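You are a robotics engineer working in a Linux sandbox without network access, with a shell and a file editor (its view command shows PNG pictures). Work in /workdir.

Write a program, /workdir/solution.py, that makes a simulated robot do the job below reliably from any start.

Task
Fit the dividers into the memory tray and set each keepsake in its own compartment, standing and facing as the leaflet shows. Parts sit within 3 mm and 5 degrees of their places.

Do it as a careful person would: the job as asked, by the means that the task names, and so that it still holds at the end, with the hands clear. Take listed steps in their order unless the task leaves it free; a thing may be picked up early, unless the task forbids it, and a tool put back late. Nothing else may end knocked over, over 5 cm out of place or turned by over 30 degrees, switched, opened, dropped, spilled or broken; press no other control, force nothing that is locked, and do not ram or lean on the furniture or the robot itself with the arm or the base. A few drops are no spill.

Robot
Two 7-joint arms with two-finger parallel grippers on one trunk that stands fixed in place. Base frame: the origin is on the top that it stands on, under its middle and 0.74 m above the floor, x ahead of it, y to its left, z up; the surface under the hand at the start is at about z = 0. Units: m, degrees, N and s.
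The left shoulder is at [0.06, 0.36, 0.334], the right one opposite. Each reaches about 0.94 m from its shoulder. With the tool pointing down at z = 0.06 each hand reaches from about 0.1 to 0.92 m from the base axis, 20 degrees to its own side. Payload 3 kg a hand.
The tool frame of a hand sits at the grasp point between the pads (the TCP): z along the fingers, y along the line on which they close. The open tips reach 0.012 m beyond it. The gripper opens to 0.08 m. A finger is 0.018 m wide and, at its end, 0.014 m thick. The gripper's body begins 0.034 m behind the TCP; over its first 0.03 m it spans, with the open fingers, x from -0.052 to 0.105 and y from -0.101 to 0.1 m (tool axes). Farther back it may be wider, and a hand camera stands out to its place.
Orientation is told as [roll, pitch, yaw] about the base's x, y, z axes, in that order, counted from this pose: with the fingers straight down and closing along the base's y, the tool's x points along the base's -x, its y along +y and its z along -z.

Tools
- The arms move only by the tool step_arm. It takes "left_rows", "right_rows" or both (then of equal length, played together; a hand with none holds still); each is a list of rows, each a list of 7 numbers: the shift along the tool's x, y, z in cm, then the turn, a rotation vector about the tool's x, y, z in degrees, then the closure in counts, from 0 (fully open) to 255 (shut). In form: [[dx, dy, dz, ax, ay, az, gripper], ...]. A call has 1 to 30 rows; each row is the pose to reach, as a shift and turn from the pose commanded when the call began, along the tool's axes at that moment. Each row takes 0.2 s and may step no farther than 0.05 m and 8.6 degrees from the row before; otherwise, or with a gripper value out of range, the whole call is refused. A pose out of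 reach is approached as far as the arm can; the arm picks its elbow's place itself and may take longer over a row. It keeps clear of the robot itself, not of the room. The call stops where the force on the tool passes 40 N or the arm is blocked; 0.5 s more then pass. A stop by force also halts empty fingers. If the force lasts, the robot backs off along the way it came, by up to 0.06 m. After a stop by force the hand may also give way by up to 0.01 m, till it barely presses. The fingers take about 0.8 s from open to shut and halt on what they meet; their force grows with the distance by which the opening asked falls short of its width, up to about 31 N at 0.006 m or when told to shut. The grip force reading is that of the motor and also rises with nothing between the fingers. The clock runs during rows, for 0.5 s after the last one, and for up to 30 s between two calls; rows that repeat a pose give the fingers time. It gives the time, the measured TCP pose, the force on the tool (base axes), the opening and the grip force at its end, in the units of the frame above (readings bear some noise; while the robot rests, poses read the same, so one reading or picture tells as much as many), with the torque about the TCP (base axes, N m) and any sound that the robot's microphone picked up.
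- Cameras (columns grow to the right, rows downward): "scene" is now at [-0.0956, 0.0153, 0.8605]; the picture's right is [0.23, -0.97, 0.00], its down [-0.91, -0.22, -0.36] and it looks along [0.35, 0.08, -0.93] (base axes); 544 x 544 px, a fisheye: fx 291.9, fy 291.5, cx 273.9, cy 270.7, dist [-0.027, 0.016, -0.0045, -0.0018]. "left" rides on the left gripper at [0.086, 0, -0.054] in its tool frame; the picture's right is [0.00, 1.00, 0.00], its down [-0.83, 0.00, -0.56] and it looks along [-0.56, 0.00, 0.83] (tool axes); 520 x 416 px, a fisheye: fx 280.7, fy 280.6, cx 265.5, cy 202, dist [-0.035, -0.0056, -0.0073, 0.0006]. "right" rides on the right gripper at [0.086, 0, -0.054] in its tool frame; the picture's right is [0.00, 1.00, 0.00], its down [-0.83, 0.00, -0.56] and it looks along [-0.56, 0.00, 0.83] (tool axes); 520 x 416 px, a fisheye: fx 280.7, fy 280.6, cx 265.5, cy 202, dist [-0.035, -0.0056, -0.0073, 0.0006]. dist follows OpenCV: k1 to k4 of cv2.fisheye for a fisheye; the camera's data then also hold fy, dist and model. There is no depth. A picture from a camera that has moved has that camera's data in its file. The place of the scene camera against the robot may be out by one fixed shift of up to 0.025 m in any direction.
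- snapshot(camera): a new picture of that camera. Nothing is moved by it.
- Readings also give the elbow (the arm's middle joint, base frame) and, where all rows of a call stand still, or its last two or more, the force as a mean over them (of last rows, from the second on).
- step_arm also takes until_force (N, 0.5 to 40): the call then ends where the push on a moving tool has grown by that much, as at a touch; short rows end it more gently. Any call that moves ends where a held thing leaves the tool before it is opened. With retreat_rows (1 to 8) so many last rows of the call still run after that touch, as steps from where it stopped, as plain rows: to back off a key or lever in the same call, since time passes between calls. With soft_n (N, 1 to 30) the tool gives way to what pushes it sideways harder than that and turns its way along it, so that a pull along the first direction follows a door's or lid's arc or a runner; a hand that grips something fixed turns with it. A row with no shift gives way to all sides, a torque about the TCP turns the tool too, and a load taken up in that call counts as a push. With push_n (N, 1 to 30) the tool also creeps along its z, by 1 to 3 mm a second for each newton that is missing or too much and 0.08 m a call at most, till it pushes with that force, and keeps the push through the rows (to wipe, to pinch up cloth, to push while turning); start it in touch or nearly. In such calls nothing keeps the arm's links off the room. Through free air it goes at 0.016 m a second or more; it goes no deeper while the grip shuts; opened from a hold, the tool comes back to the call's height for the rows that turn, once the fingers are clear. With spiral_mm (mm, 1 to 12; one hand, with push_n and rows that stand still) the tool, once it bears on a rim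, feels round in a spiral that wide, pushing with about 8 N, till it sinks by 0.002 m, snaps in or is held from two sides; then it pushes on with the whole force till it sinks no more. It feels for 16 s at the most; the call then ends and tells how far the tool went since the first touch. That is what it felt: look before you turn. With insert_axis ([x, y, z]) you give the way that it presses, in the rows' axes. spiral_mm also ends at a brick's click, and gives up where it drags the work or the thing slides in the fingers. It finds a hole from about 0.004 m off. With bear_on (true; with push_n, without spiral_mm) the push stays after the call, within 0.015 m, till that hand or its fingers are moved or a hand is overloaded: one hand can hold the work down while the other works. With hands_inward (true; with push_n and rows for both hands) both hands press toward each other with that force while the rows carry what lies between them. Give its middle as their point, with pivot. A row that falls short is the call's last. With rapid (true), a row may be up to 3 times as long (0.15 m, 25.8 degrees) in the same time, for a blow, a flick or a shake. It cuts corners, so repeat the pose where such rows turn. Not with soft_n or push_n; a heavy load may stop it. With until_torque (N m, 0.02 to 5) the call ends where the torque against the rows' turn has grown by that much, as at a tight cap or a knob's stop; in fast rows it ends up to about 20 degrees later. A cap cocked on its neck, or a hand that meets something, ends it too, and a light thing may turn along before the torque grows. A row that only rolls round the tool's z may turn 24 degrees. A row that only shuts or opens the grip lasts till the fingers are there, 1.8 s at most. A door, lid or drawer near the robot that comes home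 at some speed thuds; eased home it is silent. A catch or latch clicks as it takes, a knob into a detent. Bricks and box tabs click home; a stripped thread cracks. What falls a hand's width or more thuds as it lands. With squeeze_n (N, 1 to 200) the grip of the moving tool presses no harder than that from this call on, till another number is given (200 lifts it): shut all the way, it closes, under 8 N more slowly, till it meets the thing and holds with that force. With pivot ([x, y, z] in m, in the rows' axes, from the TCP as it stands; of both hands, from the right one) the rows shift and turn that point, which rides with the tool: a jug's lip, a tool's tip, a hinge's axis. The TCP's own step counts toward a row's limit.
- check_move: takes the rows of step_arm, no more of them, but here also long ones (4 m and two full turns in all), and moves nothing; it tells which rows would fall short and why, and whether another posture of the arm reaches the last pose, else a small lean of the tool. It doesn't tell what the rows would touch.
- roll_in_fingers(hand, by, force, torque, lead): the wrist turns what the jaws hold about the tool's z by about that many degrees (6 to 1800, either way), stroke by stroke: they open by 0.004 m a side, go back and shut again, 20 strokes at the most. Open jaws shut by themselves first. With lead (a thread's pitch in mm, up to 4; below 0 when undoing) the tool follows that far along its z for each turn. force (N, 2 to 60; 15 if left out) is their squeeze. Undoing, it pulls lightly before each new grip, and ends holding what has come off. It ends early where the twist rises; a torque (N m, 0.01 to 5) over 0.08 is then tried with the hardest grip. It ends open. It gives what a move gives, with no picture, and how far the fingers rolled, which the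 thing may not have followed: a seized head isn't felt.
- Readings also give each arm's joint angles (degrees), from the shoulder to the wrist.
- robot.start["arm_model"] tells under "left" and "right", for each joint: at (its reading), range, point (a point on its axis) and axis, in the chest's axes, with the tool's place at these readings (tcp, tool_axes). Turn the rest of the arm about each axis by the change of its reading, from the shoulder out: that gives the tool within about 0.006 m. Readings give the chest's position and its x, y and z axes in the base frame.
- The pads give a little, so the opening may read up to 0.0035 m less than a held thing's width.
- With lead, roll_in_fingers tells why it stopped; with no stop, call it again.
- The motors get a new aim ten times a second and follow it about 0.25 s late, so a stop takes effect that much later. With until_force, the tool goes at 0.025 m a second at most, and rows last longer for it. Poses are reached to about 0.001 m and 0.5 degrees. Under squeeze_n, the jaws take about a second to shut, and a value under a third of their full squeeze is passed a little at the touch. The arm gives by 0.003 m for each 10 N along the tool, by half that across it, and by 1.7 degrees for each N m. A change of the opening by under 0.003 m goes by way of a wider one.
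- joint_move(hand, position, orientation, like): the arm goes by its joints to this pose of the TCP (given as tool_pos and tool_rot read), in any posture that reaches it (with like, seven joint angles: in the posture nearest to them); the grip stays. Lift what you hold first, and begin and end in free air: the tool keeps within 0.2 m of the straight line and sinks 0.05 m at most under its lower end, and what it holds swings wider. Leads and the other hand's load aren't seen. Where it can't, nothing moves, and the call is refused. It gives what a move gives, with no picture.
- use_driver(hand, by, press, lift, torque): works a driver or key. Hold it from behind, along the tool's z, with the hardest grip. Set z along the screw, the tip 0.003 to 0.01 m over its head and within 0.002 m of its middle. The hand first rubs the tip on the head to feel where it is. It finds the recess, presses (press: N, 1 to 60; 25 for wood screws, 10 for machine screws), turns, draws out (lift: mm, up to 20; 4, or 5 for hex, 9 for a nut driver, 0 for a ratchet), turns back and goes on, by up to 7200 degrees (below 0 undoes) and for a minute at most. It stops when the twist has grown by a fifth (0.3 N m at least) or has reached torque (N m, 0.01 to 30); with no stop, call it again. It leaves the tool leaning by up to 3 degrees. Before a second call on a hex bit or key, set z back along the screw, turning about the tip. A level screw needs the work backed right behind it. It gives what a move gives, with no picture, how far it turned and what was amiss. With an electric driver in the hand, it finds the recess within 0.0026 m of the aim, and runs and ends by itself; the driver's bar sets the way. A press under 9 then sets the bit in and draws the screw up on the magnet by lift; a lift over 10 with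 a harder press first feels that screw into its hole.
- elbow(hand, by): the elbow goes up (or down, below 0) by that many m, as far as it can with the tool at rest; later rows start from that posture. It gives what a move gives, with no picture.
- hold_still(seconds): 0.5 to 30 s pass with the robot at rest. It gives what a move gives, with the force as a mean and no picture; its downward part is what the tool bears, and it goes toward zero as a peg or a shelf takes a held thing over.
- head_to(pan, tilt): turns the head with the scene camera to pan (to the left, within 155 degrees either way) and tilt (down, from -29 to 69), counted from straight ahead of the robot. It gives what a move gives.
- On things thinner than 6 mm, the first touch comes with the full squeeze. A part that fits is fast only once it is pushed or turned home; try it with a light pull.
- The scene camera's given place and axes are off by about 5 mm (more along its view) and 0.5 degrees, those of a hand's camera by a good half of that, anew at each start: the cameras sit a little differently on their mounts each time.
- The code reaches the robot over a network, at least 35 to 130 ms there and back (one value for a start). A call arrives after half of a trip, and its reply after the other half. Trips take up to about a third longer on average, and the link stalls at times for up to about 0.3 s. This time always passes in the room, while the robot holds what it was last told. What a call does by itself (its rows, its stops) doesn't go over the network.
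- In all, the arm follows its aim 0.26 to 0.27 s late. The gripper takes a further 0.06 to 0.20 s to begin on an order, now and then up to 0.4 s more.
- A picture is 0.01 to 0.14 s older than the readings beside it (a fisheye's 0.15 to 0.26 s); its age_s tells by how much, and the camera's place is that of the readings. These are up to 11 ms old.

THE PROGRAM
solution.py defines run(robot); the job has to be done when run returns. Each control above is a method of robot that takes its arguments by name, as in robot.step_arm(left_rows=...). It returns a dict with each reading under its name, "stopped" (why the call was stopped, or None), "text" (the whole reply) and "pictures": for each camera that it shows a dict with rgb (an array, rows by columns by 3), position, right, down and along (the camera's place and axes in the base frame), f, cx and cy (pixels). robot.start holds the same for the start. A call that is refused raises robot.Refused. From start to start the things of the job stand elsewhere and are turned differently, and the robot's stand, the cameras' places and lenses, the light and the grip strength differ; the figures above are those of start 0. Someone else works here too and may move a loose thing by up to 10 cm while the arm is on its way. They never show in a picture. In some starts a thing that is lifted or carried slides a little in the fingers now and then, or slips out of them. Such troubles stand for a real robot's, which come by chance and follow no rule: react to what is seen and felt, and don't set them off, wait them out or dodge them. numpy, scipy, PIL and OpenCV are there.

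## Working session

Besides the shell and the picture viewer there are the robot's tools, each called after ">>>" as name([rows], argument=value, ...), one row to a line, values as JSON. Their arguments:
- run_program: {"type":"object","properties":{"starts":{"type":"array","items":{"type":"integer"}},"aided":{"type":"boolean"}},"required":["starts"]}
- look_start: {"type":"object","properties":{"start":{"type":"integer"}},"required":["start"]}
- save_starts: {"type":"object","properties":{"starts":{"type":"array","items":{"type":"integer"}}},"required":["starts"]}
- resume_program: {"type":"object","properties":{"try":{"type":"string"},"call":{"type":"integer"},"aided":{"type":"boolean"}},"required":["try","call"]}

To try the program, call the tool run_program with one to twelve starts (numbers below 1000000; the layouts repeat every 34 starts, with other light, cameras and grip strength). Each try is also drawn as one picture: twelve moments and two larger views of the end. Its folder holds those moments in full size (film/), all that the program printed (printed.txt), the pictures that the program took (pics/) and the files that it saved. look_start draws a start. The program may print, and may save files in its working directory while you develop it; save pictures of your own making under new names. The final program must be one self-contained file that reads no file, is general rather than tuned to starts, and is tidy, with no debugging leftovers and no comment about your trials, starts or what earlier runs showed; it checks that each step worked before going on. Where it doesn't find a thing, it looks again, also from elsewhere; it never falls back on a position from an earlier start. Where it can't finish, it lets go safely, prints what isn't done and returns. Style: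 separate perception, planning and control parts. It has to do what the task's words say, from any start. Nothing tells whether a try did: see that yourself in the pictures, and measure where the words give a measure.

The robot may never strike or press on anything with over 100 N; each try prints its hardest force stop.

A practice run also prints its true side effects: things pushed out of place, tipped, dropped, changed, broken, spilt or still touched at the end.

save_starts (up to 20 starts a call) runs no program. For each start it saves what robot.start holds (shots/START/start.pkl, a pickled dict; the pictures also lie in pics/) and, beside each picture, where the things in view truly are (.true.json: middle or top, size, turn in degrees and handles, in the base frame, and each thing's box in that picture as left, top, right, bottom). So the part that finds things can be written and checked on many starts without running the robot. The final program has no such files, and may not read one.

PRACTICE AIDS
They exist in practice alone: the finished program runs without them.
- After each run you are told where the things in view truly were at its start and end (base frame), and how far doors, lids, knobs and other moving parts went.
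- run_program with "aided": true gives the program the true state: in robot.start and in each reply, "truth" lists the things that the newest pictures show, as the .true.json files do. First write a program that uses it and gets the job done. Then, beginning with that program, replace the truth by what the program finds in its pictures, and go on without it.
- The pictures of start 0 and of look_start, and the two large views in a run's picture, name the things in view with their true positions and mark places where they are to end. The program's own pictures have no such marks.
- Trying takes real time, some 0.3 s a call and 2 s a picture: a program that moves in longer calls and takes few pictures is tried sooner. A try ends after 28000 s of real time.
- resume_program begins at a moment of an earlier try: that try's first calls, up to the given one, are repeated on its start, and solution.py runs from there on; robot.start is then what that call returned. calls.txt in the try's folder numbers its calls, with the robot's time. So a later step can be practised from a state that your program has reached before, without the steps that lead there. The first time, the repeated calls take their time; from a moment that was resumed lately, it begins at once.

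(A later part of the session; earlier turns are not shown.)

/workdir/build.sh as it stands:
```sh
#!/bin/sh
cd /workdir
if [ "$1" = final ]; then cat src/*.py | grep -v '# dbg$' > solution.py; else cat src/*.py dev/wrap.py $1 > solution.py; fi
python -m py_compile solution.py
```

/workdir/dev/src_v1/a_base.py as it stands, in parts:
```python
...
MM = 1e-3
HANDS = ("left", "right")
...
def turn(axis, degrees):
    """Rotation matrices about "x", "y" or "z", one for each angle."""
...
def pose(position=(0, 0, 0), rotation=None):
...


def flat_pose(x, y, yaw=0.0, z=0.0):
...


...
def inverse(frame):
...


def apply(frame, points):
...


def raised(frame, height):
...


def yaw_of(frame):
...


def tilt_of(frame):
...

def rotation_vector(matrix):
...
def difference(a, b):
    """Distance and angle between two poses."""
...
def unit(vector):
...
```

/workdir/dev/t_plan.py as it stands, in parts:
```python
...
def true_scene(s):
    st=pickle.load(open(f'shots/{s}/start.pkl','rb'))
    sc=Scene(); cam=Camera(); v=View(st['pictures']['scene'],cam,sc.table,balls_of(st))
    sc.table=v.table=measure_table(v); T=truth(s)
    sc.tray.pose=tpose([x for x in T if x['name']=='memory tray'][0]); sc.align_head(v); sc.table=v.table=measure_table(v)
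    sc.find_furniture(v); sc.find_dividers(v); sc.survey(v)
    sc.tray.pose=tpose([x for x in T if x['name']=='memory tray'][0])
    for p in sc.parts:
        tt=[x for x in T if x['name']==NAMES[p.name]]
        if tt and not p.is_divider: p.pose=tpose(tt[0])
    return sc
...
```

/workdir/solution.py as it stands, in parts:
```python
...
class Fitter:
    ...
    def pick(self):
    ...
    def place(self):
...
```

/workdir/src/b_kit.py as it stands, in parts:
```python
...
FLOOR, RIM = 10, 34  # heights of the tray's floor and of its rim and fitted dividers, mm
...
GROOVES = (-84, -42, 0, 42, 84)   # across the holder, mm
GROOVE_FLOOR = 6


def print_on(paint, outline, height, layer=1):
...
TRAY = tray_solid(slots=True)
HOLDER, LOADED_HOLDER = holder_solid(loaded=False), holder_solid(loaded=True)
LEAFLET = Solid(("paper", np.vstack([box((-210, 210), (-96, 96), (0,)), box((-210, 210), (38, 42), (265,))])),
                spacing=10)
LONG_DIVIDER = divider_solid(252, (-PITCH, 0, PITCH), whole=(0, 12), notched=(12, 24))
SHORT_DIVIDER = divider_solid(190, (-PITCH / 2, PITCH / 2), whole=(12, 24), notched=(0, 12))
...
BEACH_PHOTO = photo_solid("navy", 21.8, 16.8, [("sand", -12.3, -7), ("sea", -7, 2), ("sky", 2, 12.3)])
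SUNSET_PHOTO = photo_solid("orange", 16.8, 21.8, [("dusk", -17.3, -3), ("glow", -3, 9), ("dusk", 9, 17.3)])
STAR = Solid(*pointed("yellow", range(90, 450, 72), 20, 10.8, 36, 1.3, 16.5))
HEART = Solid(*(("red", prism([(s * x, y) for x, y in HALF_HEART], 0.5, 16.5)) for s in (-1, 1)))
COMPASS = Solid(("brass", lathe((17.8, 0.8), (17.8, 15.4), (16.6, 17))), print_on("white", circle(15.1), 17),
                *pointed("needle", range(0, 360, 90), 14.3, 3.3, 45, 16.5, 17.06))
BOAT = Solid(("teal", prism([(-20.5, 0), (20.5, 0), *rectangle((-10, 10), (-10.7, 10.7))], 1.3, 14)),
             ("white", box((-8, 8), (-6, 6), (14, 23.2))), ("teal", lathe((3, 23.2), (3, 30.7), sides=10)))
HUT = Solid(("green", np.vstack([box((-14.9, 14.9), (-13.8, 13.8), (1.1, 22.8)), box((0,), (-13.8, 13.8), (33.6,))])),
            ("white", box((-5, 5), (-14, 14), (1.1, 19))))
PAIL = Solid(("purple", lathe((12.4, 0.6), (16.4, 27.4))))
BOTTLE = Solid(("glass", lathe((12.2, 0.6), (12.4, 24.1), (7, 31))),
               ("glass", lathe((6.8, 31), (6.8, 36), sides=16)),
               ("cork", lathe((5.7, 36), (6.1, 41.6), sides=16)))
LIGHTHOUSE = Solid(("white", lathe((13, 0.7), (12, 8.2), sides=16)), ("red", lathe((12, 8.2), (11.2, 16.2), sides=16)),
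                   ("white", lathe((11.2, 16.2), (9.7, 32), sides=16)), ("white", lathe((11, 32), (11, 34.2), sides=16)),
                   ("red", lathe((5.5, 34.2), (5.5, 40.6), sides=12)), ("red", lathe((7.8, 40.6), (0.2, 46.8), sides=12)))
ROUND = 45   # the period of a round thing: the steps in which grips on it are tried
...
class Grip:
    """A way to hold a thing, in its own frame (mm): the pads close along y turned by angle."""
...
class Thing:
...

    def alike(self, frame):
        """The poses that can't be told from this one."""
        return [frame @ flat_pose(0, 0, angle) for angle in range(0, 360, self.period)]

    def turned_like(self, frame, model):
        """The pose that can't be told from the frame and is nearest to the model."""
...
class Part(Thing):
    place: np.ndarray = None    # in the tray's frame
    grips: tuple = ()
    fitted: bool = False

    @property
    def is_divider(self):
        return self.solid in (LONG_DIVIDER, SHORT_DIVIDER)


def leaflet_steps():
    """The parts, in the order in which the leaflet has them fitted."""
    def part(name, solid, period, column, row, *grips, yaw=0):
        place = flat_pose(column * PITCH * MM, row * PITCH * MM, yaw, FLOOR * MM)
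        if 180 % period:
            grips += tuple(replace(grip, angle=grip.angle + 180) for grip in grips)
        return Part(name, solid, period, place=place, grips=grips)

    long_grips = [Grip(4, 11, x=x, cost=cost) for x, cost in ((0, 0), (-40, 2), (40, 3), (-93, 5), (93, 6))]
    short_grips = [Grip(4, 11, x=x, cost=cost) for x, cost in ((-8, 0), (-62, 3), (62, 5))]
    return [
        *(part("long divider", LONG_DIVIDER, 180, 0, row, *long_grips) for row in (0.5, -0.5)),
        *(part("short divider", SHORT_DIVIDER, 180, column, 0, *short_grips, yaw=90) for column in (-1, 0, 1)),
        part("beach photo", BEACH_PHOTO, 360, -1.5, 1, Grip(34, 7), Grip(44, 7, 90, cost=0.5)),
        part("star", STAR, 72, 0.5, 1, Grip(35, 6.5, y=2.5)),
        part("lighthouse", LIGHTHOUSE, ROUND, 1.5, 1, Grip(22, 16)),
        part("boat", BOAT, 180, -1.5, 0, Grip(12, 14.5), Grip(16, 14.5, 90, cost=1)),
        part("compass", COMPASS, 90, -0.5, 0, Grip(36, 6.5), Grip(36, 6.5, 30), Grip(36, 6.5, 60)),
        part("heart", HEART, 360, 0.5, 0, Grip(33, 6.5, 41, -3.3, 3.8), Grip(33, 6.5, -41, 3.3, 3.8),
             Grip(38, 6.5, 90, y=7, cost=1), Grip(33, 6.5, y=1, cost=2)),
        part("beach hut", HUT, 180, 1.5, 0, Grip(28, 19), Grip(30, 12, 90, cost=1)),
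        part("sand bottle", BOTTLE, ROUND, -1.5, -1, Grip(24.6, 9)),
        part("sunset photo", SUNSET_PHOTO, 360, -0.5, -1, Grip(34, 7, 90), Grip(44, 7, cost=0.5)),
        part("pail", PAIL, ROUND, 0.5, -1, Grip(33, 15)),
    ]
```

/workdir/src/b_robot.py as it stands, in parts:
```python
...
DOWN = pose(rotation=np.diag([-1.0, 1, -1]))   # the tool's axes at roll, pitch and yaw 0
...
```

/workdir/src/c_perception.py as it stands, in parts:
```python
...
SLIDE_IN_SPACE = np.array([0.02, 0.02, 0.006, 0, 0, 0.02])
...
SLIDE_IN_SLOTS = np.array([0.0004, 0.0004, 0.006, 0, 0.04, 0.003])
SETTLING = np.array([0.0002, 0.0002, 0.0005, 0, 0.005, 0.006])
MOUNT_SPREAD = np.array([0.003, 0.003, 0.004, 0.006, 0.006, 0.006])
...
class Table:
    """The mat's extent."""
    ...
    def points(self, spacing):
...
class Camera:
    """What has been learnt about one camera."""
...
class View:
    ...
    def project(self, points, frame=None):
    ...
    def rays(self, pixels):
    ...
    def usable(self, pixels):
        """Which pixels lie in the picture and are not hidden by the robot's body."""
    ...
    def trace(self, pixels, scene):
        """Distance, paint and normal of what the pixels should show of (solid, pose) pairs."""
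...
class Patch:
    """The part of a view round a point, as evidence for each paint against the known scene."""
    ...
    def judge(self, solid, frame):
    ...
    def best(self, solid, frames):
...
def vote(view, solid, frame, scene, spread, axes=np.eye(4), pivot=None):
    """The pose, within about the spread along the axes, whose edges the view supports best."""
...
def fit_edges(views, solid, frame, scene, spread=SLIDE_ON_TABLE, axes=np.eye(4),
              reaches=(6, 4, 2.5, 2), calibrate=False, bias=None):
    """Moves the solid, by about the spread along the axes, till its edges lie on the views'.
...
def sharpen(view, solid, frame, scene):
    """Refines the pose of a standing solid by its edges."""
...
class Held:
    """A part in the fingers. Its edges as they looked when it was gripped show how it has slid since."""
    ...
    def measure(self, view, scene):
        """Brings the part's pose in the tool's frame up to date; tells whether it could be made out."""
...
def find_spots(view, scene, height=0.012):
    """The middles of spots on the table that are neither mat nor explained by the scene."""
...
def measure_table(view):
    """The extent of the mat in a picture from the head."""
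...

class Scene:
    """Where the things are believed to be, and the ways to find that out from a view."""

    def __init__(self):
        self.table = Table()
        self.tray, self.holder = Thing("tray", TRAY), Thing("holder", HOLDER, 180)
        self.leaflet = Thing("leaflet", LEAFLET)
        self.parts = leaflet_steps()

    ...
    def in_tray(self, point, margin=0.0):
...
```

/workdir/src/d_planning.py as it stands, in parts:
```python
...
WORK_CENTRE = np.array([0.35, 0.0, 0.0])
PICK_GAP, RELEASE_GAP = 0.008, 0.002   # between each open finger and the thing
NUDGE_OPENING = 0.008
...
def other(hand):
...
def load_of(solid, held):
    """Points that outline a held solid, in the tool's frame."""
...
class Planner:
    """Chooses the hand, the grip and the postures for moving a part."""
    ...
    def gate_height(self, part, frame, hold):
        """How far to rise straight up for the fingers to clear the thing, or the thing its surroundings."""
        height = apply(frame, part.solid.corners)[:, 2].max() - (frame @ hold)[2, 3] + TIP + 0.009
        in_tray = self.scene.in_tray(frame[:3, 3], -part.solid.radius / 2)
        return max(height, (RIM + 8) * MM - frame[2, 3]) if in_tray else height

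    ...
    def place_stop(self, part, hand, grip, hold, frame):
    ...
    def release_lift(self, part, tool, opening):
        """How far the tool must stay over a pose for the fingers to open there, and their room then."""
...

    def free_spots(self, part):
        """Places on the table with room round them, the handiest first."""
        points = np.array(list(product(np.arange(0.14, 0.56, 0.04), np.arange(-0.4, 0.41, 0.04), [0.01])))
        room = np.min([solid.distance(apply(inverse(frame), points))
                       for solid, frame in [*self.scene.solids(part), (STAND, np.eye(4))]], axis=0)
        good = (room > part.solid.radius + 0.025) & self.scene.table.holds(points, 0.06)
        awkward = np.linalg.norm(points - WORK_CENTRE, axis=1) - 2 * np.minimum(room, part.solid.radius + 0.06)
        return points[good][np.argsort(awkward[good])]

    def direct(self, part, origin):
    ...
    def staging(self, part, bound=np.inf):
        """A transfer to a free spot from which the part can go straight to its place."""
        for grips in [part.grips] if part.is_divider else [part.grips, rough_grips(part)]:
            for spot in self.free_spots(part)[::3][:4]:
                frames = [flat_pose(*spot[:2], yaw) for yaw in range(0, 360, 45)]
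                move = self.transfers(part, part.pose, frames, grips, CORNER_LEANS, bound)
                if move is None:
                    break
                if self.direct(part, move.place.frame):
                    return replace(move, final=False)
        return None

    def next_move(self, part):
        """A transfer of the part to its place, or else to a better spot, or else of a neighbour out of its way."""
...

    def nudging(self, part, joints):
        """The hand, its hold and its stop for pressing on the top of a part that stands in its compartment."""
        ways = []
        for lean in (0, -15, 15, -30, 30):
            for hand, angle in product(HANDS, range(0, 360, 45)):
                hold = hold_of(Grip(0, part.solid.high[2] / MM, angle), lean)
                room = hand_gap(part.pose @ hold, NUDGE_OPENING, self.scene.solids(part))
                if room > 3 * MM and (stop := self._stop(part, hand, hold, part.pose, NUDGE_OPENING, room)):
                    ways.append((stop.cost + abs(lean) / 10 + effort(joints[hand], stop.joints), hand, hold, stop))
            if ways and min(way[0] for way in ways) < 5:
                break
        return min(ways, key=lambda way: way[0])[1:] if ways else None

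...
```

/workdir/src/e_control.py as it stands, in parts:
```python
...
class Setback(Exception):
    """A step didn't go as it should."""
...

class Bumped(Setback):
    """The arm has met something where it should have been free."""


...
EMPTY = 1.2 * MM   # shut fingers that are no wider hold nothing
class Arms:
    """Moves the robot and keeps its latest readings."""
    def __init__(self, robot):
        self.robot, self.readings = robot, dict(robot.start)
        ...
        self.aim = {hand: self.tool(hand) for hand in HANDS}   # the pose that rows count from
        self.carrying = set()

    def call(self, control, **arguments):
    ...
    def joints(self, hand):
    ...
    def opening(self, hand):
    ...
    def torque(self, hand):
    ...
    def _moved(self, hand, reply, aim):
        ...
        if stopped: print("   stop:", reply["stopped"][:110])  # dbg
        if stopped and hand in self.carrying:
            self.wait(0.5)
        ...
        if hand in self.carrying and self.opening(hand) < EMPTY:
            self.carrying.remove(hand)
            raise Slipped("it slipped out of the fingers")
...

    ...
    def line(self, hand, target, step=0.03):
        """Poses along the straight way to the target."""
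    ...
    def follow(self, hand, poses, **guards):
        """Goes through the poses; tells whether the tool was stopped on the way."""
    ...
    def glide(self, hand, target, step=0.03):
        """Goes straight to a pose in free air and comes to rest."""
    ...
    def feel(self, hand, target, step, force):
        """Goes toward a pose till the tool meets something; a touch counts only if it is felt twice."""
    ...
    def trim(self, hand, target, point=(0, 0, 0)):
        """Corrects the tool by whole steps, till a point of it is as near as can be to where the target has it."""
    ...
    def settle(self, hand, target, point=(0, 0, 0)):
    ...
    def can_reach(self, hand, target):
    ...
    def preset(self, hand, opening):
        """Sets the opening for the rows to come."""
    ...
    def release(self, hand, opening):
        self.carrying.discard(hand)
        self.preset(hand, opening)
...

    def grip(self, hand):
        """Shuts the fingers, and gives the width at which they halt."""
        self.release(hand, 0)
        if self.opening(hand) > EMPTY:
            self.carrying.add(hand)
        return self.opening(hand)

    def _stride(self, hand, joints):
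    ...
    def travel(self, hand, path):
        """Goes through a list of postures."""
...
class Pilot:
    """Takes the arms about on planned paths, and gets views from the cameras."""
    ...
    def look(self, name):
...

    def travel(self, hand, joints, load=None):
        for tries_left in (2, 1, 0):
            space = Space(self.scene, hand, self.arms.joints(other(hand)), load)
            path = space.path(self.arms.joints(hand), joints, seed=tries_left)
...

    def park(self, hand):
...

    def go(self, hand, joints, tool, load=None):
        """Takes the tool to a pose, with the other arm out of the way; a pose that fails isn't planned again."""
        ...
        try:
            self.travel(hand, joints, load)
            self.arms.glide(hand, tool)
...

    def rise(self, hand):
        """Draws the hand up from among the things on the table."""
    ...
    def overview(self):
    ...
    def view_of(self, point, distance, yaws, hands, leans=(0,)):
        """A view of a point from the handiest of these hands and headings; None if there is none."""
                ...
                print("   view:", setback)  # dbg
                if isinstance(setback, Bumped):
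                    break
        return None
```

```bash
cd /workdir; cp -r src dev/src_v2; python - <<'E'
import re
def sub(path, old, new, count=1):
    s=open(path).read(); assert s.count(old)>=1, (path, old); open(path,'w').write(s.replace(old,new) if count==0 else s.replace(old,new,count))

# ---- kit
k='src/b_kit.py'
sub(k,'''    grips: tuple = ()
    fitted: bool = False
''','''    grips: tuple = ()
    draggable: bool = False     # it is squat and has a level top, by which the fingertips can drag it
    fitted: bool = False
''')
sub(k,'''*grips, yaw=0):''','''*grips, yaw=0, draggable=False):''')
sub(k,'''place=place, grips=grips)''','''place=place, grips=grips, draggable=draggable)''')
s=open(k).read(); i=s.index('        part("beach photo"')
s=s[:i]+'''        part("beach photo", BEACH_PHOTO, 360, -1.5, 1, Grip(34, 7), Grip(44, 7, 90, cost=0.5), draggable=True),
        part("star", STAR, 72, 0.5, 1, Grip(35, 6.5, y=2.5), draggable=True),
        part("lighthouse", LIGHTHOUSE, ROUND, 1.5, 1, Grip(22, 16), Grip(22, 25.5, cost=5)),
        part("boat", BOAT, 180, -1.5, 0, Grip(12, 14.5), Grip(16, 14.5, 90, cost=1)),
        part("compass", COMPASS, 90, -0.5, 0, *(Grip(36, 6.5, angle) for angle in (0, 30, 60)), draggable=True),
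        part("heart", HEART, 360, 0.5, 0, Grip(33, 6.5, 41, -3.3, 3.8), Grip(33, 6.5, -41, 3.3, 3.8),
             Grip(38, 6.5, 90, y=7, cost=1), Grip(33, 6.5, y=1, cost=2), draggable=True),
        part("beach hut", HUT, 180, 1.5, 0, Grip(28, 19), Grip(30, 12, 90, cost=1), Grip(28, 25.5, cost=5)),
        part("sand bottle", BOTTLE, ROUND, -1.5, -1, Grip(24.6, 9), Grip(13.6, 31.5, cost=5)),
        part("sunset photo", SUNSET_PHOTO, 360, -0.5, -1, Grip(34, 7, 90), Grip(44, 7, cost=0.5), draggable=True),
        part("pail", PAIL, ROUND, 0.5, -1, Grip(33, 15), draggable=True),
    ]
'''
s=s.replace('''GROOVE_FLOOR = 6
''','''GROOVE_FLOOR = 6
SHIFT_ALLOWED, TURN_ALLOWED = 3 * MM, 5   # how far from its place a part may sit
''')
s=s.replace('''    def alike(self, frame):
''','''    def covers(self, point, margin=0.0):
        """Whether a point lies over the thing, or within the margin of it."""
        return np.all(np.abs(apply(inverse(self.pose), point)[:2]) < self.solid.high[:2] + margin)

    def alike(self, frame):
''')
open(k,'w').write(s)

# ---- perception
p='src/c_perception.py'
s=open(p).read(); i=s.index('class Scene:')
s=s[:i]+'''def identify(view, thing, frame, scene, reach):
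    """The thing's pose, if the view shows it within reach of this one; else None."""
    yaws = [0] if thing.period == ROUND or thing.solid.radius > 0.08 else range(0, thing.period, 8)
    sighting = search(view, thing.solid, [frame @ flat_pose(0, 0, yaw) for yaw in yaws], scene, reach)
    sighting = sharpen(view, thing.solid, sighting.pose, scene)
    print("  see", thing.name, (sighting.pose[:3, 3] * 1000).round(1), round(yaw_of(sighting.pose), 2), f"c{sighting.clarity:.1f} v{sighting.visible:.2f} e{sighting.edge_share:.2f}")  # dbg
    return sighting.pose if sighting.clarity > 0.3 and sighting.edge_share > 0.5 else None


class Scene:
    """Where the things are believed to be, and the ways to find that out from a view."""

    def __init__(self):
        self.table = Table()
        self.tray, self.holder = Thing("tray", TRAY), Thing("holder", HOLDER, 180)
        self.leaflet = Thing("leaflet", LEAFLET)
        self.parts = leaflet_steps()
        self.missed = {part: [] for part in self.parts}   # the poses at which each part was sought in vain

    def solids(self, *without):
        return [(thing.solid, thing.pose) for thing in (self.tray, self.holder, self.leaflet, *self.parts)
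                if thing.pose is not None and thing not in without]

    def target(self, part):
        return self.tray.pose @ part.place

    def misfit(self, part):
        """How far a part is from its place, as a share of what is allowed. A divider can only stand too high."""
        error = inverse(self.target(part)) @ part.turned_like(part.pose, self.target(part))
        if part.is_divider:
            return (error[2, 3] + abs(error[2, 0]) * part.solid.high[0]) / SHIFT_ALLOWED
        return max(np.linalg.norm(error[:3, 3]) / SHIFT_ALLOWED, abs(yaw_of(error)) / TURN_ALLOWED)

    def in_compartment(self, part):
        return part.pose is not None and np.linalg.norm((part.pose - self.target(part))[:3, 3]) < 0.025

    def contents(self, thing):
        return [part for part in self.parts if part.pose is not None and thing.covers(part.pose[:3, 3])]

    def loose(self):
        """The keepsakes that are not in the tray."""
        return [part for part in self.parts if not part.is_divider and part not in self.contents(self.tray)]

    def shift(self, thing, frame):
        """Moves the tray or the holder, with what is in it."""
        for part in self.contents(thing):
            part.pose = frame @ inverse(thing.pose) @ part.pose
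        thing.pose = frame

    def lose(self, part):
        self.missed[part].append(part.pose)
        part.pose, part.fitted = None, False

    def in_sight(self, view, points):
        """Which of these points on the table the view shows well."""
        pixels = view.project(points)
        depth, _, _ = view.trace(pixels, self.solids(*self.loose()))
        return (view.usable(pixels) & (depth > np.linalg.norm(points - view.origin, axis=1) - 0.04)
                & (-view.rays(pixels)[:, 2] > 0.5))

    def confirm(self, view, part, reach):
        """Measures a part near where it is believed to be; tells whether it is there."""
        frame = identify(view, part, part.pose, self.solids(part), reach)
        if frame is not None:
            part.pose = frame
        return frame is not None

    def follow_tray(self, view, *more):
        """Measures the tray afresh; tells whether it is still about there."""
        others = [*self.solids(self.tray), *more]
        frame, share = fit_edges([view], TRAY, self.tray.pose, others, reaches=(4, 2.5, 2))
        if share < 0.7:
            found = sharpen(view, TRAY, search(view, TRAY, [self.tray.pose], others, 0.02).pose, others)
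            frame, share = max((frame, share), (found.pose, found.edge_share), key=lambda fit: fit[1])
        print("  tray", (frame[:2, 3] * 1000).round(1), round(yaw_of(frame), 2), round(share, 2))  # dbg
        if share > 0.45:
            self.shift(self.tray, frame)
        return share > 0.45

    def track(self, view, thing):
        """Finds the tray or the holder in a picture from the head, after it may have been moved."""
        others = self.solids(thing, *self.contents(thing))
        frames = [thing.pose @ flat_pose(0, 0, yaw) for yaw in range(-45, 46, 3)]
        frame = search(view, thing.solid, frames, others, 0.12).pose
        self.shift(thing, frame)
        self.shift(thing, sharpen(view, thing.solid, frame, self.solids(thing)).pose)
        print("  track", thing.name, (thing.pose[:2, 3] * 1000).round(1), round(yaw_of(thing.pose), 1))  # dbg

    def examine(self, view, part):
        """Measures a part that has been put in its place; tells whether it could be made out."""
        others, frame = self.solids(part), part.turned_like(self.target(part), part.pose)
        spread = SLIDE_IN_SLOTS if part.is_divider else SLIDE_IN_COMPARTMENT
        voted = vote(view, part.solid, frame, others, spread, frame)
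        frame, share = fit_edges([view], part.solid, voted, others, spread, frame, (3, 2, 2))
        error = inverse(self.target(part)) @ part.turned_like(frame, self.target(part))  # dbg
        print("  error", part.name, (error[:3, 3] * 1000).round(1), rotation_vector(error).round(1), round(share, 2))  # dbg
        if share > 0.55:
            part.pose = frame
        return share > 0.55 or not part.is_divider and self.confirm(view, part, 0.015)

    def sweep(self, view, thing, centre, reach, yaws):
        """The best sighting of the thing, standing on the table within reach of a point."""
        others = self.solids(thing)
        sighting = search(view, thing.solid, [flat_pose(*centre[:2], yaw) for yaw in yaws], others, reach)
        x, y, yaw = *sighting.pose[:2, 3], yaw_of(sighting.pose)
        return search(view, thing.solid, [flat_pose(x, y, yaw + more) for more in range(-6, 7, 2)],
                      others, thing.solid.radius / 3)

    def find_furniture(self, view):
        """Finds the mat, the tray, the leaflet and the holder in a picture from the head."""
        self.table = view.table = measure_table(view)
        self.tray.pose = self.leaflet.pose = self.holder.pose = None
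        middle = (self.table.low + self.table.high) / 2
        tray = self.sweep(view, self.tray, middle, 0.5, range(0, 360, 8))
        self.tray.pose = sharpen(view, TRAY, tray.pose, self.solids()).pose
        back = self.table.high[0] - LEAFLET.high[1]
        self.leaflet.pose = max((self.sweep(view, self.leaflet, (back, y), 0.1, (-100, -90, -80))
                                 for y in np.arange(self.table.low[1] + 0.25, self.table.high[1] - 0.1, 0.2)),
                                key=lambda sighting: sighting.evidence).pose
        holder = self.sweep(view, Thing("holder", LOADED_HOLDER), middle, 0.6, range(0, 180, 8))
        self.holder.pose = sharpen(view, LOADED_HOLDER, holder.pose, self.solids()).pose

    def find_dividers(self, view):
        """Tells the long dividers in the holder from the short ones."""
        def length_gain(seat):
            patch = Patch(view, apply(seat, LONG_DIVIDER.centre), 0.05, 0.0028, 0.09, self.solids(*dividers))
            return patch.judge(LONG_DIVIDER, seat).evidence - patch.judge(SHORT_DIVIDER, seat).evidence

        dividers = [part for part in self.parts if part.is_divider]
        seats = [self.holder.pose @ flat_pose(0, y * MM, 0, GROOVE_FLOOR * MM) for y in GROOVES]
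        for divider, seat in zip(dividers, sorted(seats, key=length_gain, reverse=True)):
            divider.pose = seat

    def align_head(self, view):
        """Corrects the place of the head's camera by the tray, as the hands have measured it."""
        for _ in range(2):
            seen = self.sweep(view, self.tray, self.tray.pose[:3, 3], 0.04, [yaw_of(self.tray.pose)]).pose
            seen, _ = fit_edges([view], TRAY, seen, self.solids(self.tray), SLIDE_IN_SPACE, reaches=(3, 2, 2))
            view.camera.shift += self.tray.pose[:3, 3] - seen[:3, 3]

    def survey(self, view):
        """Names the spots on the table, and so finds the loose keepsakes that the view shows."""
        def near(frame, point):
            return frame is not None and np.linalg.norm((frame[:3, 3] - point)[:2]) < 0.025

        def weight(part, sighting):
            disproved = view.tool is None and any(near(frame, sighting.pose[:3, 3]) for frame in self.missed[part])
            return 0 if disproved or sighting.clarity < 0.15 else sighting.evidence

        loose = self.loose()
        others = self.solids(*loose)
        patches = [(spot, Patch(view, spot, 0.034, 0.0019, 0.014, others)) for spot in find_spots(view, others)]
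        sightings = [[patch.best(part.solid, [flat_pose(*spot[:2], yaw) for yaw in range(0, part.period, 24)])
                      for part in loose] for spot, patch in patches]
        weights = np.array([list(map(weight, loose, row)) for row in sightings]).reshape(len(patches), len(loose))
        for row, column in zip(*linear_sum_assignment(weights, maximize=True)):
            part, sighting = loose[column], sightings[row][column]
            frame = sighting.pose if weights[row, column] else None
            if frame is not None and view.tool is not None:
                frame = identify(view, part, frame, others, 0.004) if sighting.visible > 0.6 else None
            if frame is not None:
                for mistaken in loose:
                    if near(mistaken.pose, frame[:3, 3]):
                        mistaken.pose = None
                part.pose = frame
'''
s=s.replace('''SETTLING =''','''SLIDE_IN_COMPARTMENT = np.array([0.003, 0.003, 0, 0, 0, 0.07])
SETTLING =''',1)
open(p,'w').write(s)

# ---- planning
d='src/d_planning.py'
sub(d,'self.scene.in_tray(frame[:3, 3], -part.solid.radius / 2)','self.scene.tray.covers(frame[:3, 3], part.solid.radius / 2)')
sub(d,'''    def free_spots(self, part):
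        """Places on the table with room round them, the handiest first."""''','''    def free_spots(self, part):
        """A few places on the table with room round them, the handiest first, each as a list of poses."""''')
sub(d,'''        return points[good][np.argsort(awkward[good])]
''','''        return [[flat_pose(x, y, yaw) for yaw in range(0, 360, 45)]
                for x, y, _ in points[good][np.argsort(awkward[good])][:12:3]]
''')
sub(d,'''            for spot in self.free_spots(part)[::3][:4]:
                frames = [flat_pose(*spot[:2], yaw) for yaw in range(0, 360, 45)]
''','''            for frames in self.free_spots(part):
''')
sub(d,'''    def nudging(self''','''    def redirect(self, move, final):
        """The transfer with a new stop for the part in hand: at its place if final, else anywhere safe."""
        part = move.part
        for frames in [part.alike(self.scene.target(part))] if final else self.free_spots(part):
            stops = [stop for frame in frames if (stop := self.place_stop(part, move.hand, move.grip, move.hold, frame))]
            if stops:
                return replace(move, place=min(stops, key=lambda stop: stop.cost), final=final)
        return self.redirect(move, False) if final else replace(move, place=move.pick, final=False)

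    def nudging(self''')

# ---- control
e='src/e_control.py'
sub(e,'''        self.carrying = set()
''','''        self.loads = {}                                        # the outline of what a hand holds, in its frame
''')
sub(e,'hand in self.carrying','hand in self.loads',0)
sub(e,'self.carrying.remove(hand)','del self.loads[hand]')
sub(e,'self.carrying.discard(hand)','self.loads.pop(hand, None)')
sub(e,'''    def grip(self, hand):
        """Shuts the fingers, and gives the width at which they halt."""
        self.release(hand, 0)
        if self.opening(hand) > EMPTY:
            self.carrying.add(hand)
        return self.opening(hand)
''','''    def grip(self, hand, width, load):
        """Shuts the fingers; tells whether they hold something of about that width."""
        self.release(hand, 0)
        if self.opening(hand) > EMPTY and abs(self.opening(hand) - width) < 0.006:
            self.loads[hand] = load
        return hand in self.loads
''')
sub(e,'''    def travel(self, hand, joints, load=None):''','''    def travel(self, hand, joints):''')
sub(e,'''self.arms.joints(other(hand)), load)''','''self.arms.joints(other(hand)), self.arms.loads.get(hand))''')
sub(e,'''    def go(self, hand, joints, tool, load=None):''','''    def go(self, hand, joints, tool):''')
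sub(e,'''self.travel(hand, joints, load)''','''self.travel(hand, joints)''')
sub(e,'''                if isinstance(setback, Bumped):
                    break
''','''                if isinstance(setback, (Slipped, Bumped)):
                    raise
''')
sub(e,'''class Bumped(Setback):''','''class TrayMoved(Setback):
    """The tray isn't where it was believed to be."""


class Bumped(Setback):''')
E
cat > src/f_task.py <<'E'


# ======================================================================================
# The job
# ======================================================================================

ALL_ROUND = range(-180, 180, 30)
TRIES = 12          # moves that may be spent on one part
SEARCH_VIEWS = 16   # and views from the hands on one search


class Lookout:
    """Finds and measures things, by looking from wherever it takes."""

    def __init__(self, pilot):
        self.pilot, self.scene = pilot, pilot.scene

    def calibrate(self, hand):
        """Measures the tray and the mount of the hand's camera from several sides; tells whether that worked."""
        tray = self.scene.tray
        self.pilot.cameras[hand] = Camera()
        views = [self.pilot.view_of(apply(tray.pose, np.array([x, y, RIM]) * MM), 0.24,
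                                    range(heading - 60, heading + 61, 20), [hand], [lean])
                 for x, y, heading, lean in ((60, 45, -70, 0), (-60, 45, 0, -25), (-60, -45, 70, 0), (60, -45, 0, 0))]
        views = [view for view in views if view]
        if len(views) < 2:
            return False
        seen = self.scene.sweep(views[0], tray, tray.pose[:3, 3], 0.05, [yaw_of(tray.pose)])
        tray.pose, share = fit_edges(views, TRAY, seen.pose, self.scene.solids(tray),
                                     reaches=(9, 6, 4, 2.5, 2), calibrate=True)
        print(hand, len(views), "calibrated", round(share, 2), tray.pose[:2, 3], round(yaw_of(tray.pose), 2), views[0].camera.mount_error[:3, 3] * 1000, rotation_vector(views[0].camera.mount_error))  # dbg
        return share > 0.7

    def take_stock(self):
        """Finds what is on the table, and brings the three cameras to agree."""
        scene = self.scene
        self.pilot.arms.call("head_to", pan=0, tilt=69)
        for _ in range(3):
            scene.find_furniture(self.pilot.overview())
            if all([self.calibrate(hand) for hand in HANDS]):
                break
        view, measured = self.pilot.overview(), scene.tray.pose
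        scene.align_head(view)
        scene.find_furniture(view)
        scene.tray.pose = measured
        scene.find_dividers(view)
        scene.survey(view)
        self.search(scene.loose(), None)

    def _views(self, point):
        """Views of a point, then from the head, then from the hands wherever the head can't see."""
        if point is not None:
            yield self.pilot.view_of(point, 0.28, ALL_ROUND, HANDS, (0, 25))
        view = self.pilot.overview()
        yield view
        unseen = self.scene.table.points(0.03)
        unseen = unseen[~self.scene.in_sight(view, unseen)]
        for _ in range(SEARCH_VIEWS):
            if len(unseen):
                point = unseen[np.linalg.norm(unseen - WORK_CENTRE, axis=1).argmin()]
                view = self.pilot.view_of(point, 0.25, ALL_ROUND, HANDS, (0, 25))
                yield view
                unseen = unseen[(np.linalg.norm(unseen - point, axis=1) > 0.04)
                                & (view is None or ~self.scene.in_sight(view, unseen))]

    def search(self, keepsakes, point):
        """Looks about till all these keepsakes are found."""
        views = filter(None, self._views(point))
        while any(part.pose is None for part in keepsakes) and (view := next(views, None)):
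            self.scene.survey(view)

    def find(self, part):
        missed = self.scene.missed[part]
        if not part.is_divider:
            self.search([part], missed[-1][:3, 3] * [1, 1, 0] if missed else None)
        elif self.scene.holder.covers(missed[-1][:3, 3]):
            part.pose = missed[-1]
            self.scene.track(self.pilot.overview(), self.scene.holder)
        if part.pose is None:
            raise Setback("it is nowhere to be seen")

    def inspect(self, part, hand=None):
        """Measures a part in its place: from where a hand is, if that will do, else from other sides."""
        centre, heading = apply(part.pose, part.solid.centre), yaw_of(part.pose)
        if part.is_divider:
            stations = [(0.24, [heading + more + back for back in (0, 180)], (0,)) for more in (50, -50, 65)]
        else:
            stations = [(0.15, [yaw + more for yaw in range(0, 360, 90)], (15, 0)) for more in (0, 30, 60)]
        for station in [None] * (hand is not None and not part.is_divider) + stations:
            view = self.pilot.view_of(centre, *station[:2], HANDS, station[2]) if station else self.pilot.look(hand)
            if view and not self.scene.follow_tray(view):
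                raise TrayMoved("the tray isn't where it was")
            if view and self.scene.examine(view, part):
                return
        self.scene.lose(part)
        raise Setback("it can't be made out in its place")


class Fitter:
    """Carries out one transfer: picks the part up, and sets it down or fits it."""

    def __init__(self, pilot, move):
        self.pilot, self.arms, self.scene, self.planner = pilot, pilot.arms, pilot.scene, pilot.planner
        self.move, self.part, self.hand = move, move.part, move.hand
        self.held = None

    def carry_out(self):
        """Tells whether the part was put in its place, and not just at some other spot."""
        frame = self._grip()
        try:
            self._deliver(frame)
        except Slipped:
            self.part.pose = self.arms.tool(self.hand) @ inverse(self.move.hold)
            self.scene.lose(self.part)
            raise
        return self.move.final

    def _aim_at_part(self, reach):
        """Looks at the part; gives its pose if it lies about as planned."""
        part, planned = self.part, self.move.pick.frame
        if not self.scene.confirm(self.pilot.look(self.hand), part, reach):
            self.scene.lose(part)
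            raise Setback("it isn't where it was")
        frame = part.turned_like(part.pose, planned)
        distance, angle = difference(frame, planned)
        if distance > 0.025 or angle > 25:
            raise Setback("it lies otherwise than was thought")
        return frame

    def _check_reach(self, tool):
        if not self.arms.can_reach(self.hand, tool):
            self.planner.refused.append((self.hand, tool))
            raise Setback("the arm can't reach there")

    def _grip(self):
        """Takes hold of the part where it lies, and gives its pose."""
        move, part, hand, arms = self.move, self.part, self.hand, self.arms
        arms.preset(hand, move.pick.opening)
        self.pilot.go(hand, move.pick.joints, move.pick.hover)
        frame = self._aim_at_part(0.025)
        height = self.planner.gate_height(part, frame, move.hold)
        self._check_reach(frame @ move.hold)
        arms.glide(hand, raised(frame @ move.hold, height))
        frame = self._aim_at_part(0.004)
        tool = frame @ move.hold
        arms.settle(hand, raised(tool, height))
        if arms.feel(hand, tool, 0.005, 5):
            self.planner.refused.append((hand, tool))
            raise Setback("the fingers met something on the way down")
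        if not arms.grip(hand, move.grip.width * MM, load_of(part.solid, inverse(move.hold))):
            print("  width", arms.opening(hand), move.grip.width)  # dbg
            arms.release(hand, move.pick.opening)
            raise Setback("the fingers didn't close on it")
        print("  gripped", arms.opening(hand), round(move.grip.width, 1), ((inverse(tool) @ arms.tool(hand))[:3, 3] * 1000).round(1))  # dbg
        if move.final:
            self.held = Held(self.pilot.look(hand), part, frame, move.hold, self.scene.solids(part))
        part.pose = None
        return frame

    def _deliver(self, frame):
        """Takes the part to its stop; failing that to another, and in the end down to what is under it."""
        hand, arms = self.hand, self.arms
        for attempt in range(5):
            try:
                if attempt == 0:
                    self._leave(frame, self.move.pick)
                self.pilot.go(hand, self.move.place.joints, self.move.place.hover)
                seat = self._seat() if self.move.final else self._set_down(self.move.place.frame)
                break
            except Slipped:
                raise
            except Setback as setback:
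                print(f"{self.part.name}: {setback}")
                self.pilot.rise(hand)
                if isinstance(setback, TrayMoved):
                    self.scene.track(self.pilot.overview(), self.scene.tray)
                self.move = self.planner.redirect(self.move, self.move.final and attempt < 2)
        else:
            below = arms.tool(hand) @ inverse(self.move.hold)
            self.part.pose = self._set_down(raised(below, -below[2, 3]), below[2, 3])
            arms.release(hand, self.move.pick.opening)
            raise Setback("there is no way to take it anywhere")
        arms.release(hand, max(self.move.place.opening, arms.opening(hand) + 2 * RELEASE_GAP))
        self.part.pose = seat
        self._leave(seat, self.move.place)

    def _leave(self, frame, stop):
        """Goes straight up from the part's pose, and on to the hover."""
        height = self.planner.gate_height(self.part, frame, self.move.hold)
        if self.arms.move(self.hand, raised(self.arms.aim[self.hand], height), 0.005):
            raise Bumped("the hand was stopped on its way up")
        self.arms.glide(self.hand, stop.hover)

    def _set_down(self, frame, height=0.02):
        """Lowers the part on to the table, from that far over it."""
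        tool = frame @ self.move.hold
        self.arms.glide(self.hand, raised(tool, height))
        self.arms.feel(self.hand, raised(tool, -0.002), 0.002, 3)
        return frame

    def _sight(self):
        """Measures the part in the fingers and the tray under it; gives the pose that the part is to take."""
        part, scene = self.part, self.scene
        view = self.pilot.look(self.hand)
        if not scene.follow_tray(view, (part.solid, view.tool @ self.held.pose)):
            raise TrayMoved("the tray isn't where it was")
        if not self.held.measure(view, scene.solids()):
            raise Setback("it can't be made out in the fingers")
        return part.turned_like(scene.target(part), view.tool @ self.held.pose)

    def _seat(self):
        """Brings the part from the hover to its place in the tray, and gives that place."""
        seat = self._sight()
        self._check_reach(raised(seat @ inverse(self.held.pose), self.move.place.lift))
        return self._insert(seat) if self.part.is_divider else self._lower(seat)

    def _lower(self, seat):
        """Lets a keepsake down into its compartment, as far as the fingers have room."""
        hand, arms = self.hand, self.arms
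        arms.glide(hand, raised(seat @ inverse(self.held.pose), (RIM - FLOOR + 8) * MM))
        for _ in range(2):
            seat = self._sight()
            tool = seat @ inverse(self.held.pose)
            lift, _ = self.planner.release_lift(self.part, tool, self.move.place.opening)
            if lift is None:
                raise Setback("there is no room to let go")
            over = raised(tool, max(lift, 0.004))
            if arms.feel(hand, over, 0.004, 5):
                raise Setback("it met something on the way down")
            arms.trim(hand, over, self.held.pose[:3, 3])
        if lift < 0.004:
            arms.move(hand, raised(tool, lift or -0.002), 0.001, until_force=4)
        print("  down", round(lift, 4), ((inverse(seat) @ arms.tool(hand) @ self.held.pose)[:3, 3] * 1000).round(1))  # dbg
        return seat

    def _insert(self, seat):
        """Lets a divider into its slots, one end after the other, and slides it home."""
        arms, hand, half = self.arms, self.hand, self.part.solid.high[0]
        clear, entered, lead = RIM - FLOOR + 4, RIM - FLOOR - 4, 8
        sides = [[0, 0.9, -0.9, 1.8, -1.8] for _ in range(2)]   # how far aside to try each end, mm

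        def tool_for(near, far, along=0.0):
            ends = np.array([(along - half / MM, sides[0][0], near), (along + half / MM, sides[1][0], far)]) * MM
            _, aside, up = np.degrees(unit(ends[1] - ends[0]))
            return seat @ pose(ends.mean(axis=0), turn("z", aside) @ turn("y", -up)) @ inverse(self.held.pose)

        def report(tag):  # dbg
            now = inverse(seat) @ arms.tool(hand) @ self.held.pose  # dbg
            ends = apply(now, [(-half, 0, 0), (half, 0, 0)]) - [(-half, 0, 0), (half, 0, 0)]  # dbg
            print("  ", tag, (ends * 1000).round(1).ravel(), (np.array(arms.readings[hand + "_force"]) @ seat[:3, :3]).round(1), (arms.torque(hand) @ seat[:3, :3]).round(2))  # dbg
            return None  # dbg

        def enters(end, start, goal):
            arms.settle(hand, start, apply(self.held.pose, ((2 * end - 1) * half, 0, 0)))
            report("over")  # dbg
            stopped = arms.move(hand, goal, 0.001, until_force=8)
            report("in")  # dbg
            if stopped or abs(arms.torque(hand) @ seat[:3, 1]) > 0.1:
                sides[end].pop(0)
                arms.move(hand, raised(arms.aim[hand], 0.015), 0.003)
                return False
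            return True

        while all(sides):
            arms.glide(hand, tool_for(clear + 2, clear + 2 + lead))
            seat = self._sight()
            if (enters(0, tool_for(clear, clear + lead, 1), tool_for(entered, entered + lead, 1))
                    and enters(1, tool_for(entered, entered + lead), tool_for(entered, entered))):
                break
        else:
            raise Setback("it doesn't find its slots")
        for along, aside in ((0, 0), (1, 0), (-1, 0), (0, 1), (0, -1)):
            aside = pose(seat[:3, :3] @ (along * MM, aside * MM, 0))
            arms.move(hand, aside @ tool_for(-3, -3), 0.0015, until_force=8)
            report("home")  # dbg
            height = (inverse(seat) @ arms.tool(hand) @ self.held.pose)[2, 3]
            if height < 0.004:
                break
            arms.move(hand, aside @ raised(tool_for(0, 0), min(height + 0.003, entered * MM)), 0.002)
        return seat


class Job:
    """The leaflet's steps, each checked before the next."""

    def __init__(self, robot):
        self.arms, self.scene = Arms(robot), Scene()
        self.planner = Planner(self.scene)
        self.pilot = Pilot(self.arms, self.scene, self.planner)
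        self.lookout = Lookout(self.pilot)

    def nudge(self, part):
        """Presses lightly on a keepsake in its compartment and drags it to its place; gives the hand that did."""
        arms = self.arms
        way = self.planner.nudging(part, {hand: arms.joints(hand) for hand in HANDS})
        if way is None:
            raise Setback("no hand can get at it")
        hand, hold, stop = way
        print(part.name, "nudge", hand, round(stop.cost, 1))  # dbg
        arms.preset(hand, NUDGE_OPENING)
        self.pilot.go(hand, stop.joints, stop.hover)
        self.lookout.inspect(part, hand)
        frame = part.turned_like(part.pose, stop.frame)
        self.pilot.go(hand, stop.joints, stop.hover)
        arms.settle(hand, raised(frame @ hold, 0.005))
        if not arms.feel(hand, raised(frame @ hold, -0.005), 0.0008, 2):
            raise Setback("the fingertips don't feel it")
        start, seat = arms.aim[hand], part.turned_like(self.scene.target(part), frame)
        goal = seat @ inverse(frame) @ start
        arms.follow(hand, [start, start, *arms.line(hand, goal, 0.001), goal], push_n=3)
        arms.move(hand, raised(arms.aim[hand], 0.01), 0.003)
        arms.glide(hand, stop.hover)
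        return hand

    def advance(self, part):
        """Makes one move toward the part's place; tells whether the part now is there, and has been measured."""
        if part.pose is None:
            self.lookout.find(part)
        if part.draggable and self.scene.in_compartment(part):
            self.lookout.inspect(part, self.nudge(part))
            return True
        move = self.planner.next_move(part)
        if move is None:
            raise Setback("no hand can get at it")
        print(move.part.name, move.hand, round(move.cost, 1), move.final, move.grip, round(tilt_of(move.hold @ DOWN)))  # dbg
        if not Fitter(self.pilot, move).carry_out():
            return False
        self.lookout.inspect(part, move.hand)
        return True

    def recover(self, part, setback):
        print(f"{part.name}: {setback}")
        for hand in HANDS:
            self.pilot.rise(hand)
        if isinstance(setback, TrayMoved):
            self.scene.track(self.pilot.overview(), self.scene.tray)

    def fit(self, part):
        """Works on a part till it sits well within what is allowed; later tries may leave it a little farther off."""
        searches = 0
        for good_enough in np.linspace(0.55, 0.95, TRIES):
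            try:
                part.fitted = self.advance(part) and self.scene.misfit(part) < (1 if part.is_divider else good_enough)
            except Setback as setback:
                self.recover(part, setback)
                searches += part.pose is None
            if part.fitted or searches > 3:
                break
        if part.fitted and part.is_divider:
            part.pose = self.scene.target(part)

    def review(self, part):
        """Takes a last look at a keepsake, from another side than before."""
        try:
            self.lookout.inspect(part)
            part.fitted = self.scene.misfit(part) < 0.75
        except Setback as setback:
            self.recover(part, setback)

    def work(self):
        self.lookout.take_stock()
        keepsakes = [part for part in self.scene.parts if not part.is_divider]
        for part in self.scene.parts:
            self.fit(part)
            if part.is_divider and not part.fitted:
                raise Setback("the keepsakes can't go in without their dividers")
        for part in keepsakes:
            if part.fitted:
                self.review(part)
            if not part.fitted:
                self.fit(part)

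    def finish(self):
        """Takes the hands away, and tells what isn't done."""
        for hand in HANDS:
            try:
                self.pilot.rise(hand)
                self.pilot.park(hand)
            except Setback as setback:
                print(setback)
        self.pilot.look("scene")  # dbg
        undone = [part.name for part in self.scene.parts if not part.fitted]
        print("Not done: " + ", ".join(undone) if undone else "All parts are in their places.")


def run(robot):
    job = Job(robot)
    try:
        job.work()
    except Setback as setback:
        print(f"Stopped: {setback}")
    job.finish()
E
sed -i '/^            return None  # dbg$/d' src/f_task.py; grep -n "carrying\|in_tray\|shift_tray" src/*.py; ./build.sh; sed -i 's/^    sc.table=v.table=measure_table(v); T=truth(s)/    sc.table=v.table=measure_table(v); T=truth(s)/' dev/t_plan.py
```

```text
src/d_planning.py:266:        in_tray = self.scene.tray.covers(frame[:3, 3], part.solid.radius / 2)
src/d_planning.py:267:        return max(height, (RIM + 8) * MM - frame[2, 3]) if in_tray else height
```

```bash
cd /workdir; python - <<'E'
def sub(path, old, new, count=1):
    s=open(path).read(); assert s.count(old)>=1, (path, old); open(path,'w').write(s.replace(old,new) if count==0 else s.replace(old,new,count))
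sub('src/e_control.py','''                if isinstance(setback, (Slipped, Bumped)):
                    raise
        return None''','''                if isinstance(setback, Bumped):
                    break
        return None''')
f='src/f_task.py'
sub(f,'''            stations = [(0.24, [heading + more + back for back in (0, 180)], (0,)) for more in (50, -50, 65)]
        else:
            stations = [(0.15, [yaw + more for yaw in range(0, 360, 90)], (15, 0)) for more in (0, 30, 60)]
        for station in [None] * (hand is not None and not part.is_divider) + stations:
            view = self.pilot.view_of(centre, *station[:2], HANDS, station[2]) if station else self.pilot.look(hand)
''','''            stations = [(0.24, heading + np.array([0, 15, 180, 195]) + more, HANDS, [0]) for more in (40, -55, 60)]
        else:
            stations = [(0.15, range(more, 360, 90), HANDS, [lean]) for more, lean in ((0, 20), (30, 0), (60, 10))]
        for station in [None] * (hand is not None and not part.is_divider) + stations:
            view = self.pilot.view_of(centre, *station) if station else self.pilot.look(hand)
''')
sub(f,'''    def carry_out(self):
        """Tells whether the part was put in its place, and not just at some other spot."""
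''','''    def carry_out(self):
''')
sub(f,'''            raise
        return self.move.final
''','''            raise
''')
sub(f,'''            self.part.pose = self._set_down(raised(below, -below[2, 3]), below[2, 3])
''','''            self.part.pose = self._set_down(raised(below, -below[2, 3]))
''')
sub(f,'''    def _set_down(self, frame, height=0.02):
        """Lowers the part on to the table, from that far over it."""
        tool = frame @ self.move.hold
        self.arms.glide(self.hand, raised(tool, height))
        self.arms.feel(self.hand, raised(tool, -0.002), 0.002, 3)
        return frame
''','''    def _set_down(self, frame):
        """Lowers the part toward a pose till it stands."""
        tool = frame @ self.move.hold
        self.arms.glide(self.hand, raised(tool, self.arms.aim[self.hand][2, 3] - tool[2, 3]))
        if not self.arms.feel(self.hand, raised(tool, 0.012), 0.004, 4):
            self.arms.feel(self.hand, raised(tool, -0.002), 0.0015, 3)
        return frame
''')
s=open(f).read(); i=s.index('    def nudge(self'); j=s.index('    def finish(self')
s=s[:i]+'''    def nudge(self, part):
        """Presses lightly on a keepsake in its compartment and drags it to its place."""
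        arms = self.arms
        way = self.planner.nudging(part, {hand: arms.joints(hand) for hand in HANDS})
        if way is None:
            raise Setback("no hand can get at it")
        hand, hold, stop = way
        print(part.name, "nudge", hand, round(stop.cost, 1))  # dbg
        arms.preset(hand, NUDGE_OPENING)
        self.pilot.go(hand, stop.joints, stop.hover)
        view = self.pilot.look(hand)
        if self.scene.follow_tray(view) and self.scene.examine(view, part) and self.scene.misfit(part) > 0.4:
            frame = part.turned_like(part.pose, stop.frame)
            arms.settle(hand, raised(frame @ hold, 0.005))
            if not arms.feel(hand, raised(frame @ hold, -0.005), 0.0008, 2):
                raise Setback("the fingertips don't feel it")
            start = arms.aim[hand]
            goal = part.turned_like(self.scene.target(part), frame) @ inverse(frame) @ start
            arms.follow(hand, [start, start, *arms.line(hand, goal, 0.001), goal], push_n=3)
            arms.move(hand, raised(arms.aim[hand], 0.01), 0.003)
            arms.glide(hand, stop.hover)
        return hand

    def advance(self, part):
        """Makes one move toward getting the part into its place; gives the hand that made it."""
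        if part.pose is None:
            self.lookout.find(part)
        if part.draggable and self.scene.in_compartment(part):
            return self.nudge(part)
        move = self.planner.next_move(part)
        if move is None:
            raise Setback("no hand can get at it")
        print(move.part.name, move.hand, round(move.cost, 1), move.final, move.grip, round(tilt_of(move.hold @ DOWN)))  # dbg
        Fitter(self.pilot, move).carry_out()
        return move.hand

    def recover(self, setback):
        for hand in HANDS:
            self.pilot.rise(hand)
        if isinstance(setback, TrayMoved):
            self.scene.track(self.pilot.overview(), self.scene.tray)

    def fit(self, part, good_enough):
        """Works on a part till it is seen to sit in its place; with each move it may be a little farther off."""
        part.fitted, hand, losses = False, None, len(self.scene.missed[part])
        for limit in np.linspace(good_enough, 1, TRIES):
            try:
                if self.scene.in_compartment(part):
                    self.lookout.inspect(part, hand)
                    part.fitted = self.scene.misfit(part) < limit
                if part.fitted or limit == 1 or len(self.scene.missed[part]) > losses + 4:
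                    break
                hand = self.advance(part)
            except Setback as setback:
                print(f"{part.name}: {setback}")
                self.recover(setback)
                hand = None

    def work(self):
        scene = self.scene
        self.lookout.take_stock()
        dividers = [part for part in scene.parts if part.is_divider]
        keepsakes = [part for part in scene.parts if not part.is_divider]
        for divider in dividers:
            self.fit(divider, 0.9)
            if not divider.fitted:
                raise Setback("the keepsakes can't go in without the dividers")
            divider.pose = scene.target(divider)
        for good_enough in (0.5, 0.7):   # the second round is a last look at each, and mends what has shifted
            for keepsake in keepsakes:
                self.fit(keepsake, good_enough)

'''+s[j:]
open(f,'w').write(s)
E
./build.sh; cat > dev/names.py <<'E'
# poor man's undefined-name check
import ast,builtins,sys
src=open('/workdir/solution.py').read(); t=ast.parse(src)
defined=set(dir(builtins))
for n in ast.walk(t):
    if isinstance(n,(ast.FunctionDef,ast.ClassDef)): defined.add(n.name)
    elif isinstance(n,ast.Name) and isinstance(n.ctx,ast.Store): defined.add(n.id)
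    elif isinstance(n,ast.arg): defined.add(n.arg)
    elif isinstance(n,ast.alias): defined.add((n.asname or n.name).split('.')[0])
    elif isinstance(n,ast.ExceptHandler) and n.name: defined.add(n.name)
loads={n.id for n in ast.walk(t) if isinstance(n,ast.Name) and isinstance(n.ctx,ast.Load)}
attrs={n.attr for n in ast.walk(t) if isinstance(n,ast.Attribute)}
print('undefined',sorted(loads-defined))
top={n.name for n in ast.walk(t) if isinstance(n,(ast.FunctionDef,ast.ClassDef))}|{x.id for n in t.body if isinstance(n,ast.Assign) for tg in n.targets for x in ast.walk(tg) if isinstance(x,ast.Name)}
print('unused',sorted(top-loads-attrs))
print('long',[i+1 for i,l in enumerate(src.split('\n')) if len(l)>120 and not l.endswith('# dbg')])
E
python dev/names.py
```

```text
undefined []
unused ['__getattr__', '__init__', 'nearest']
long [284, 285, 378, 759, 1410, 2080]
```

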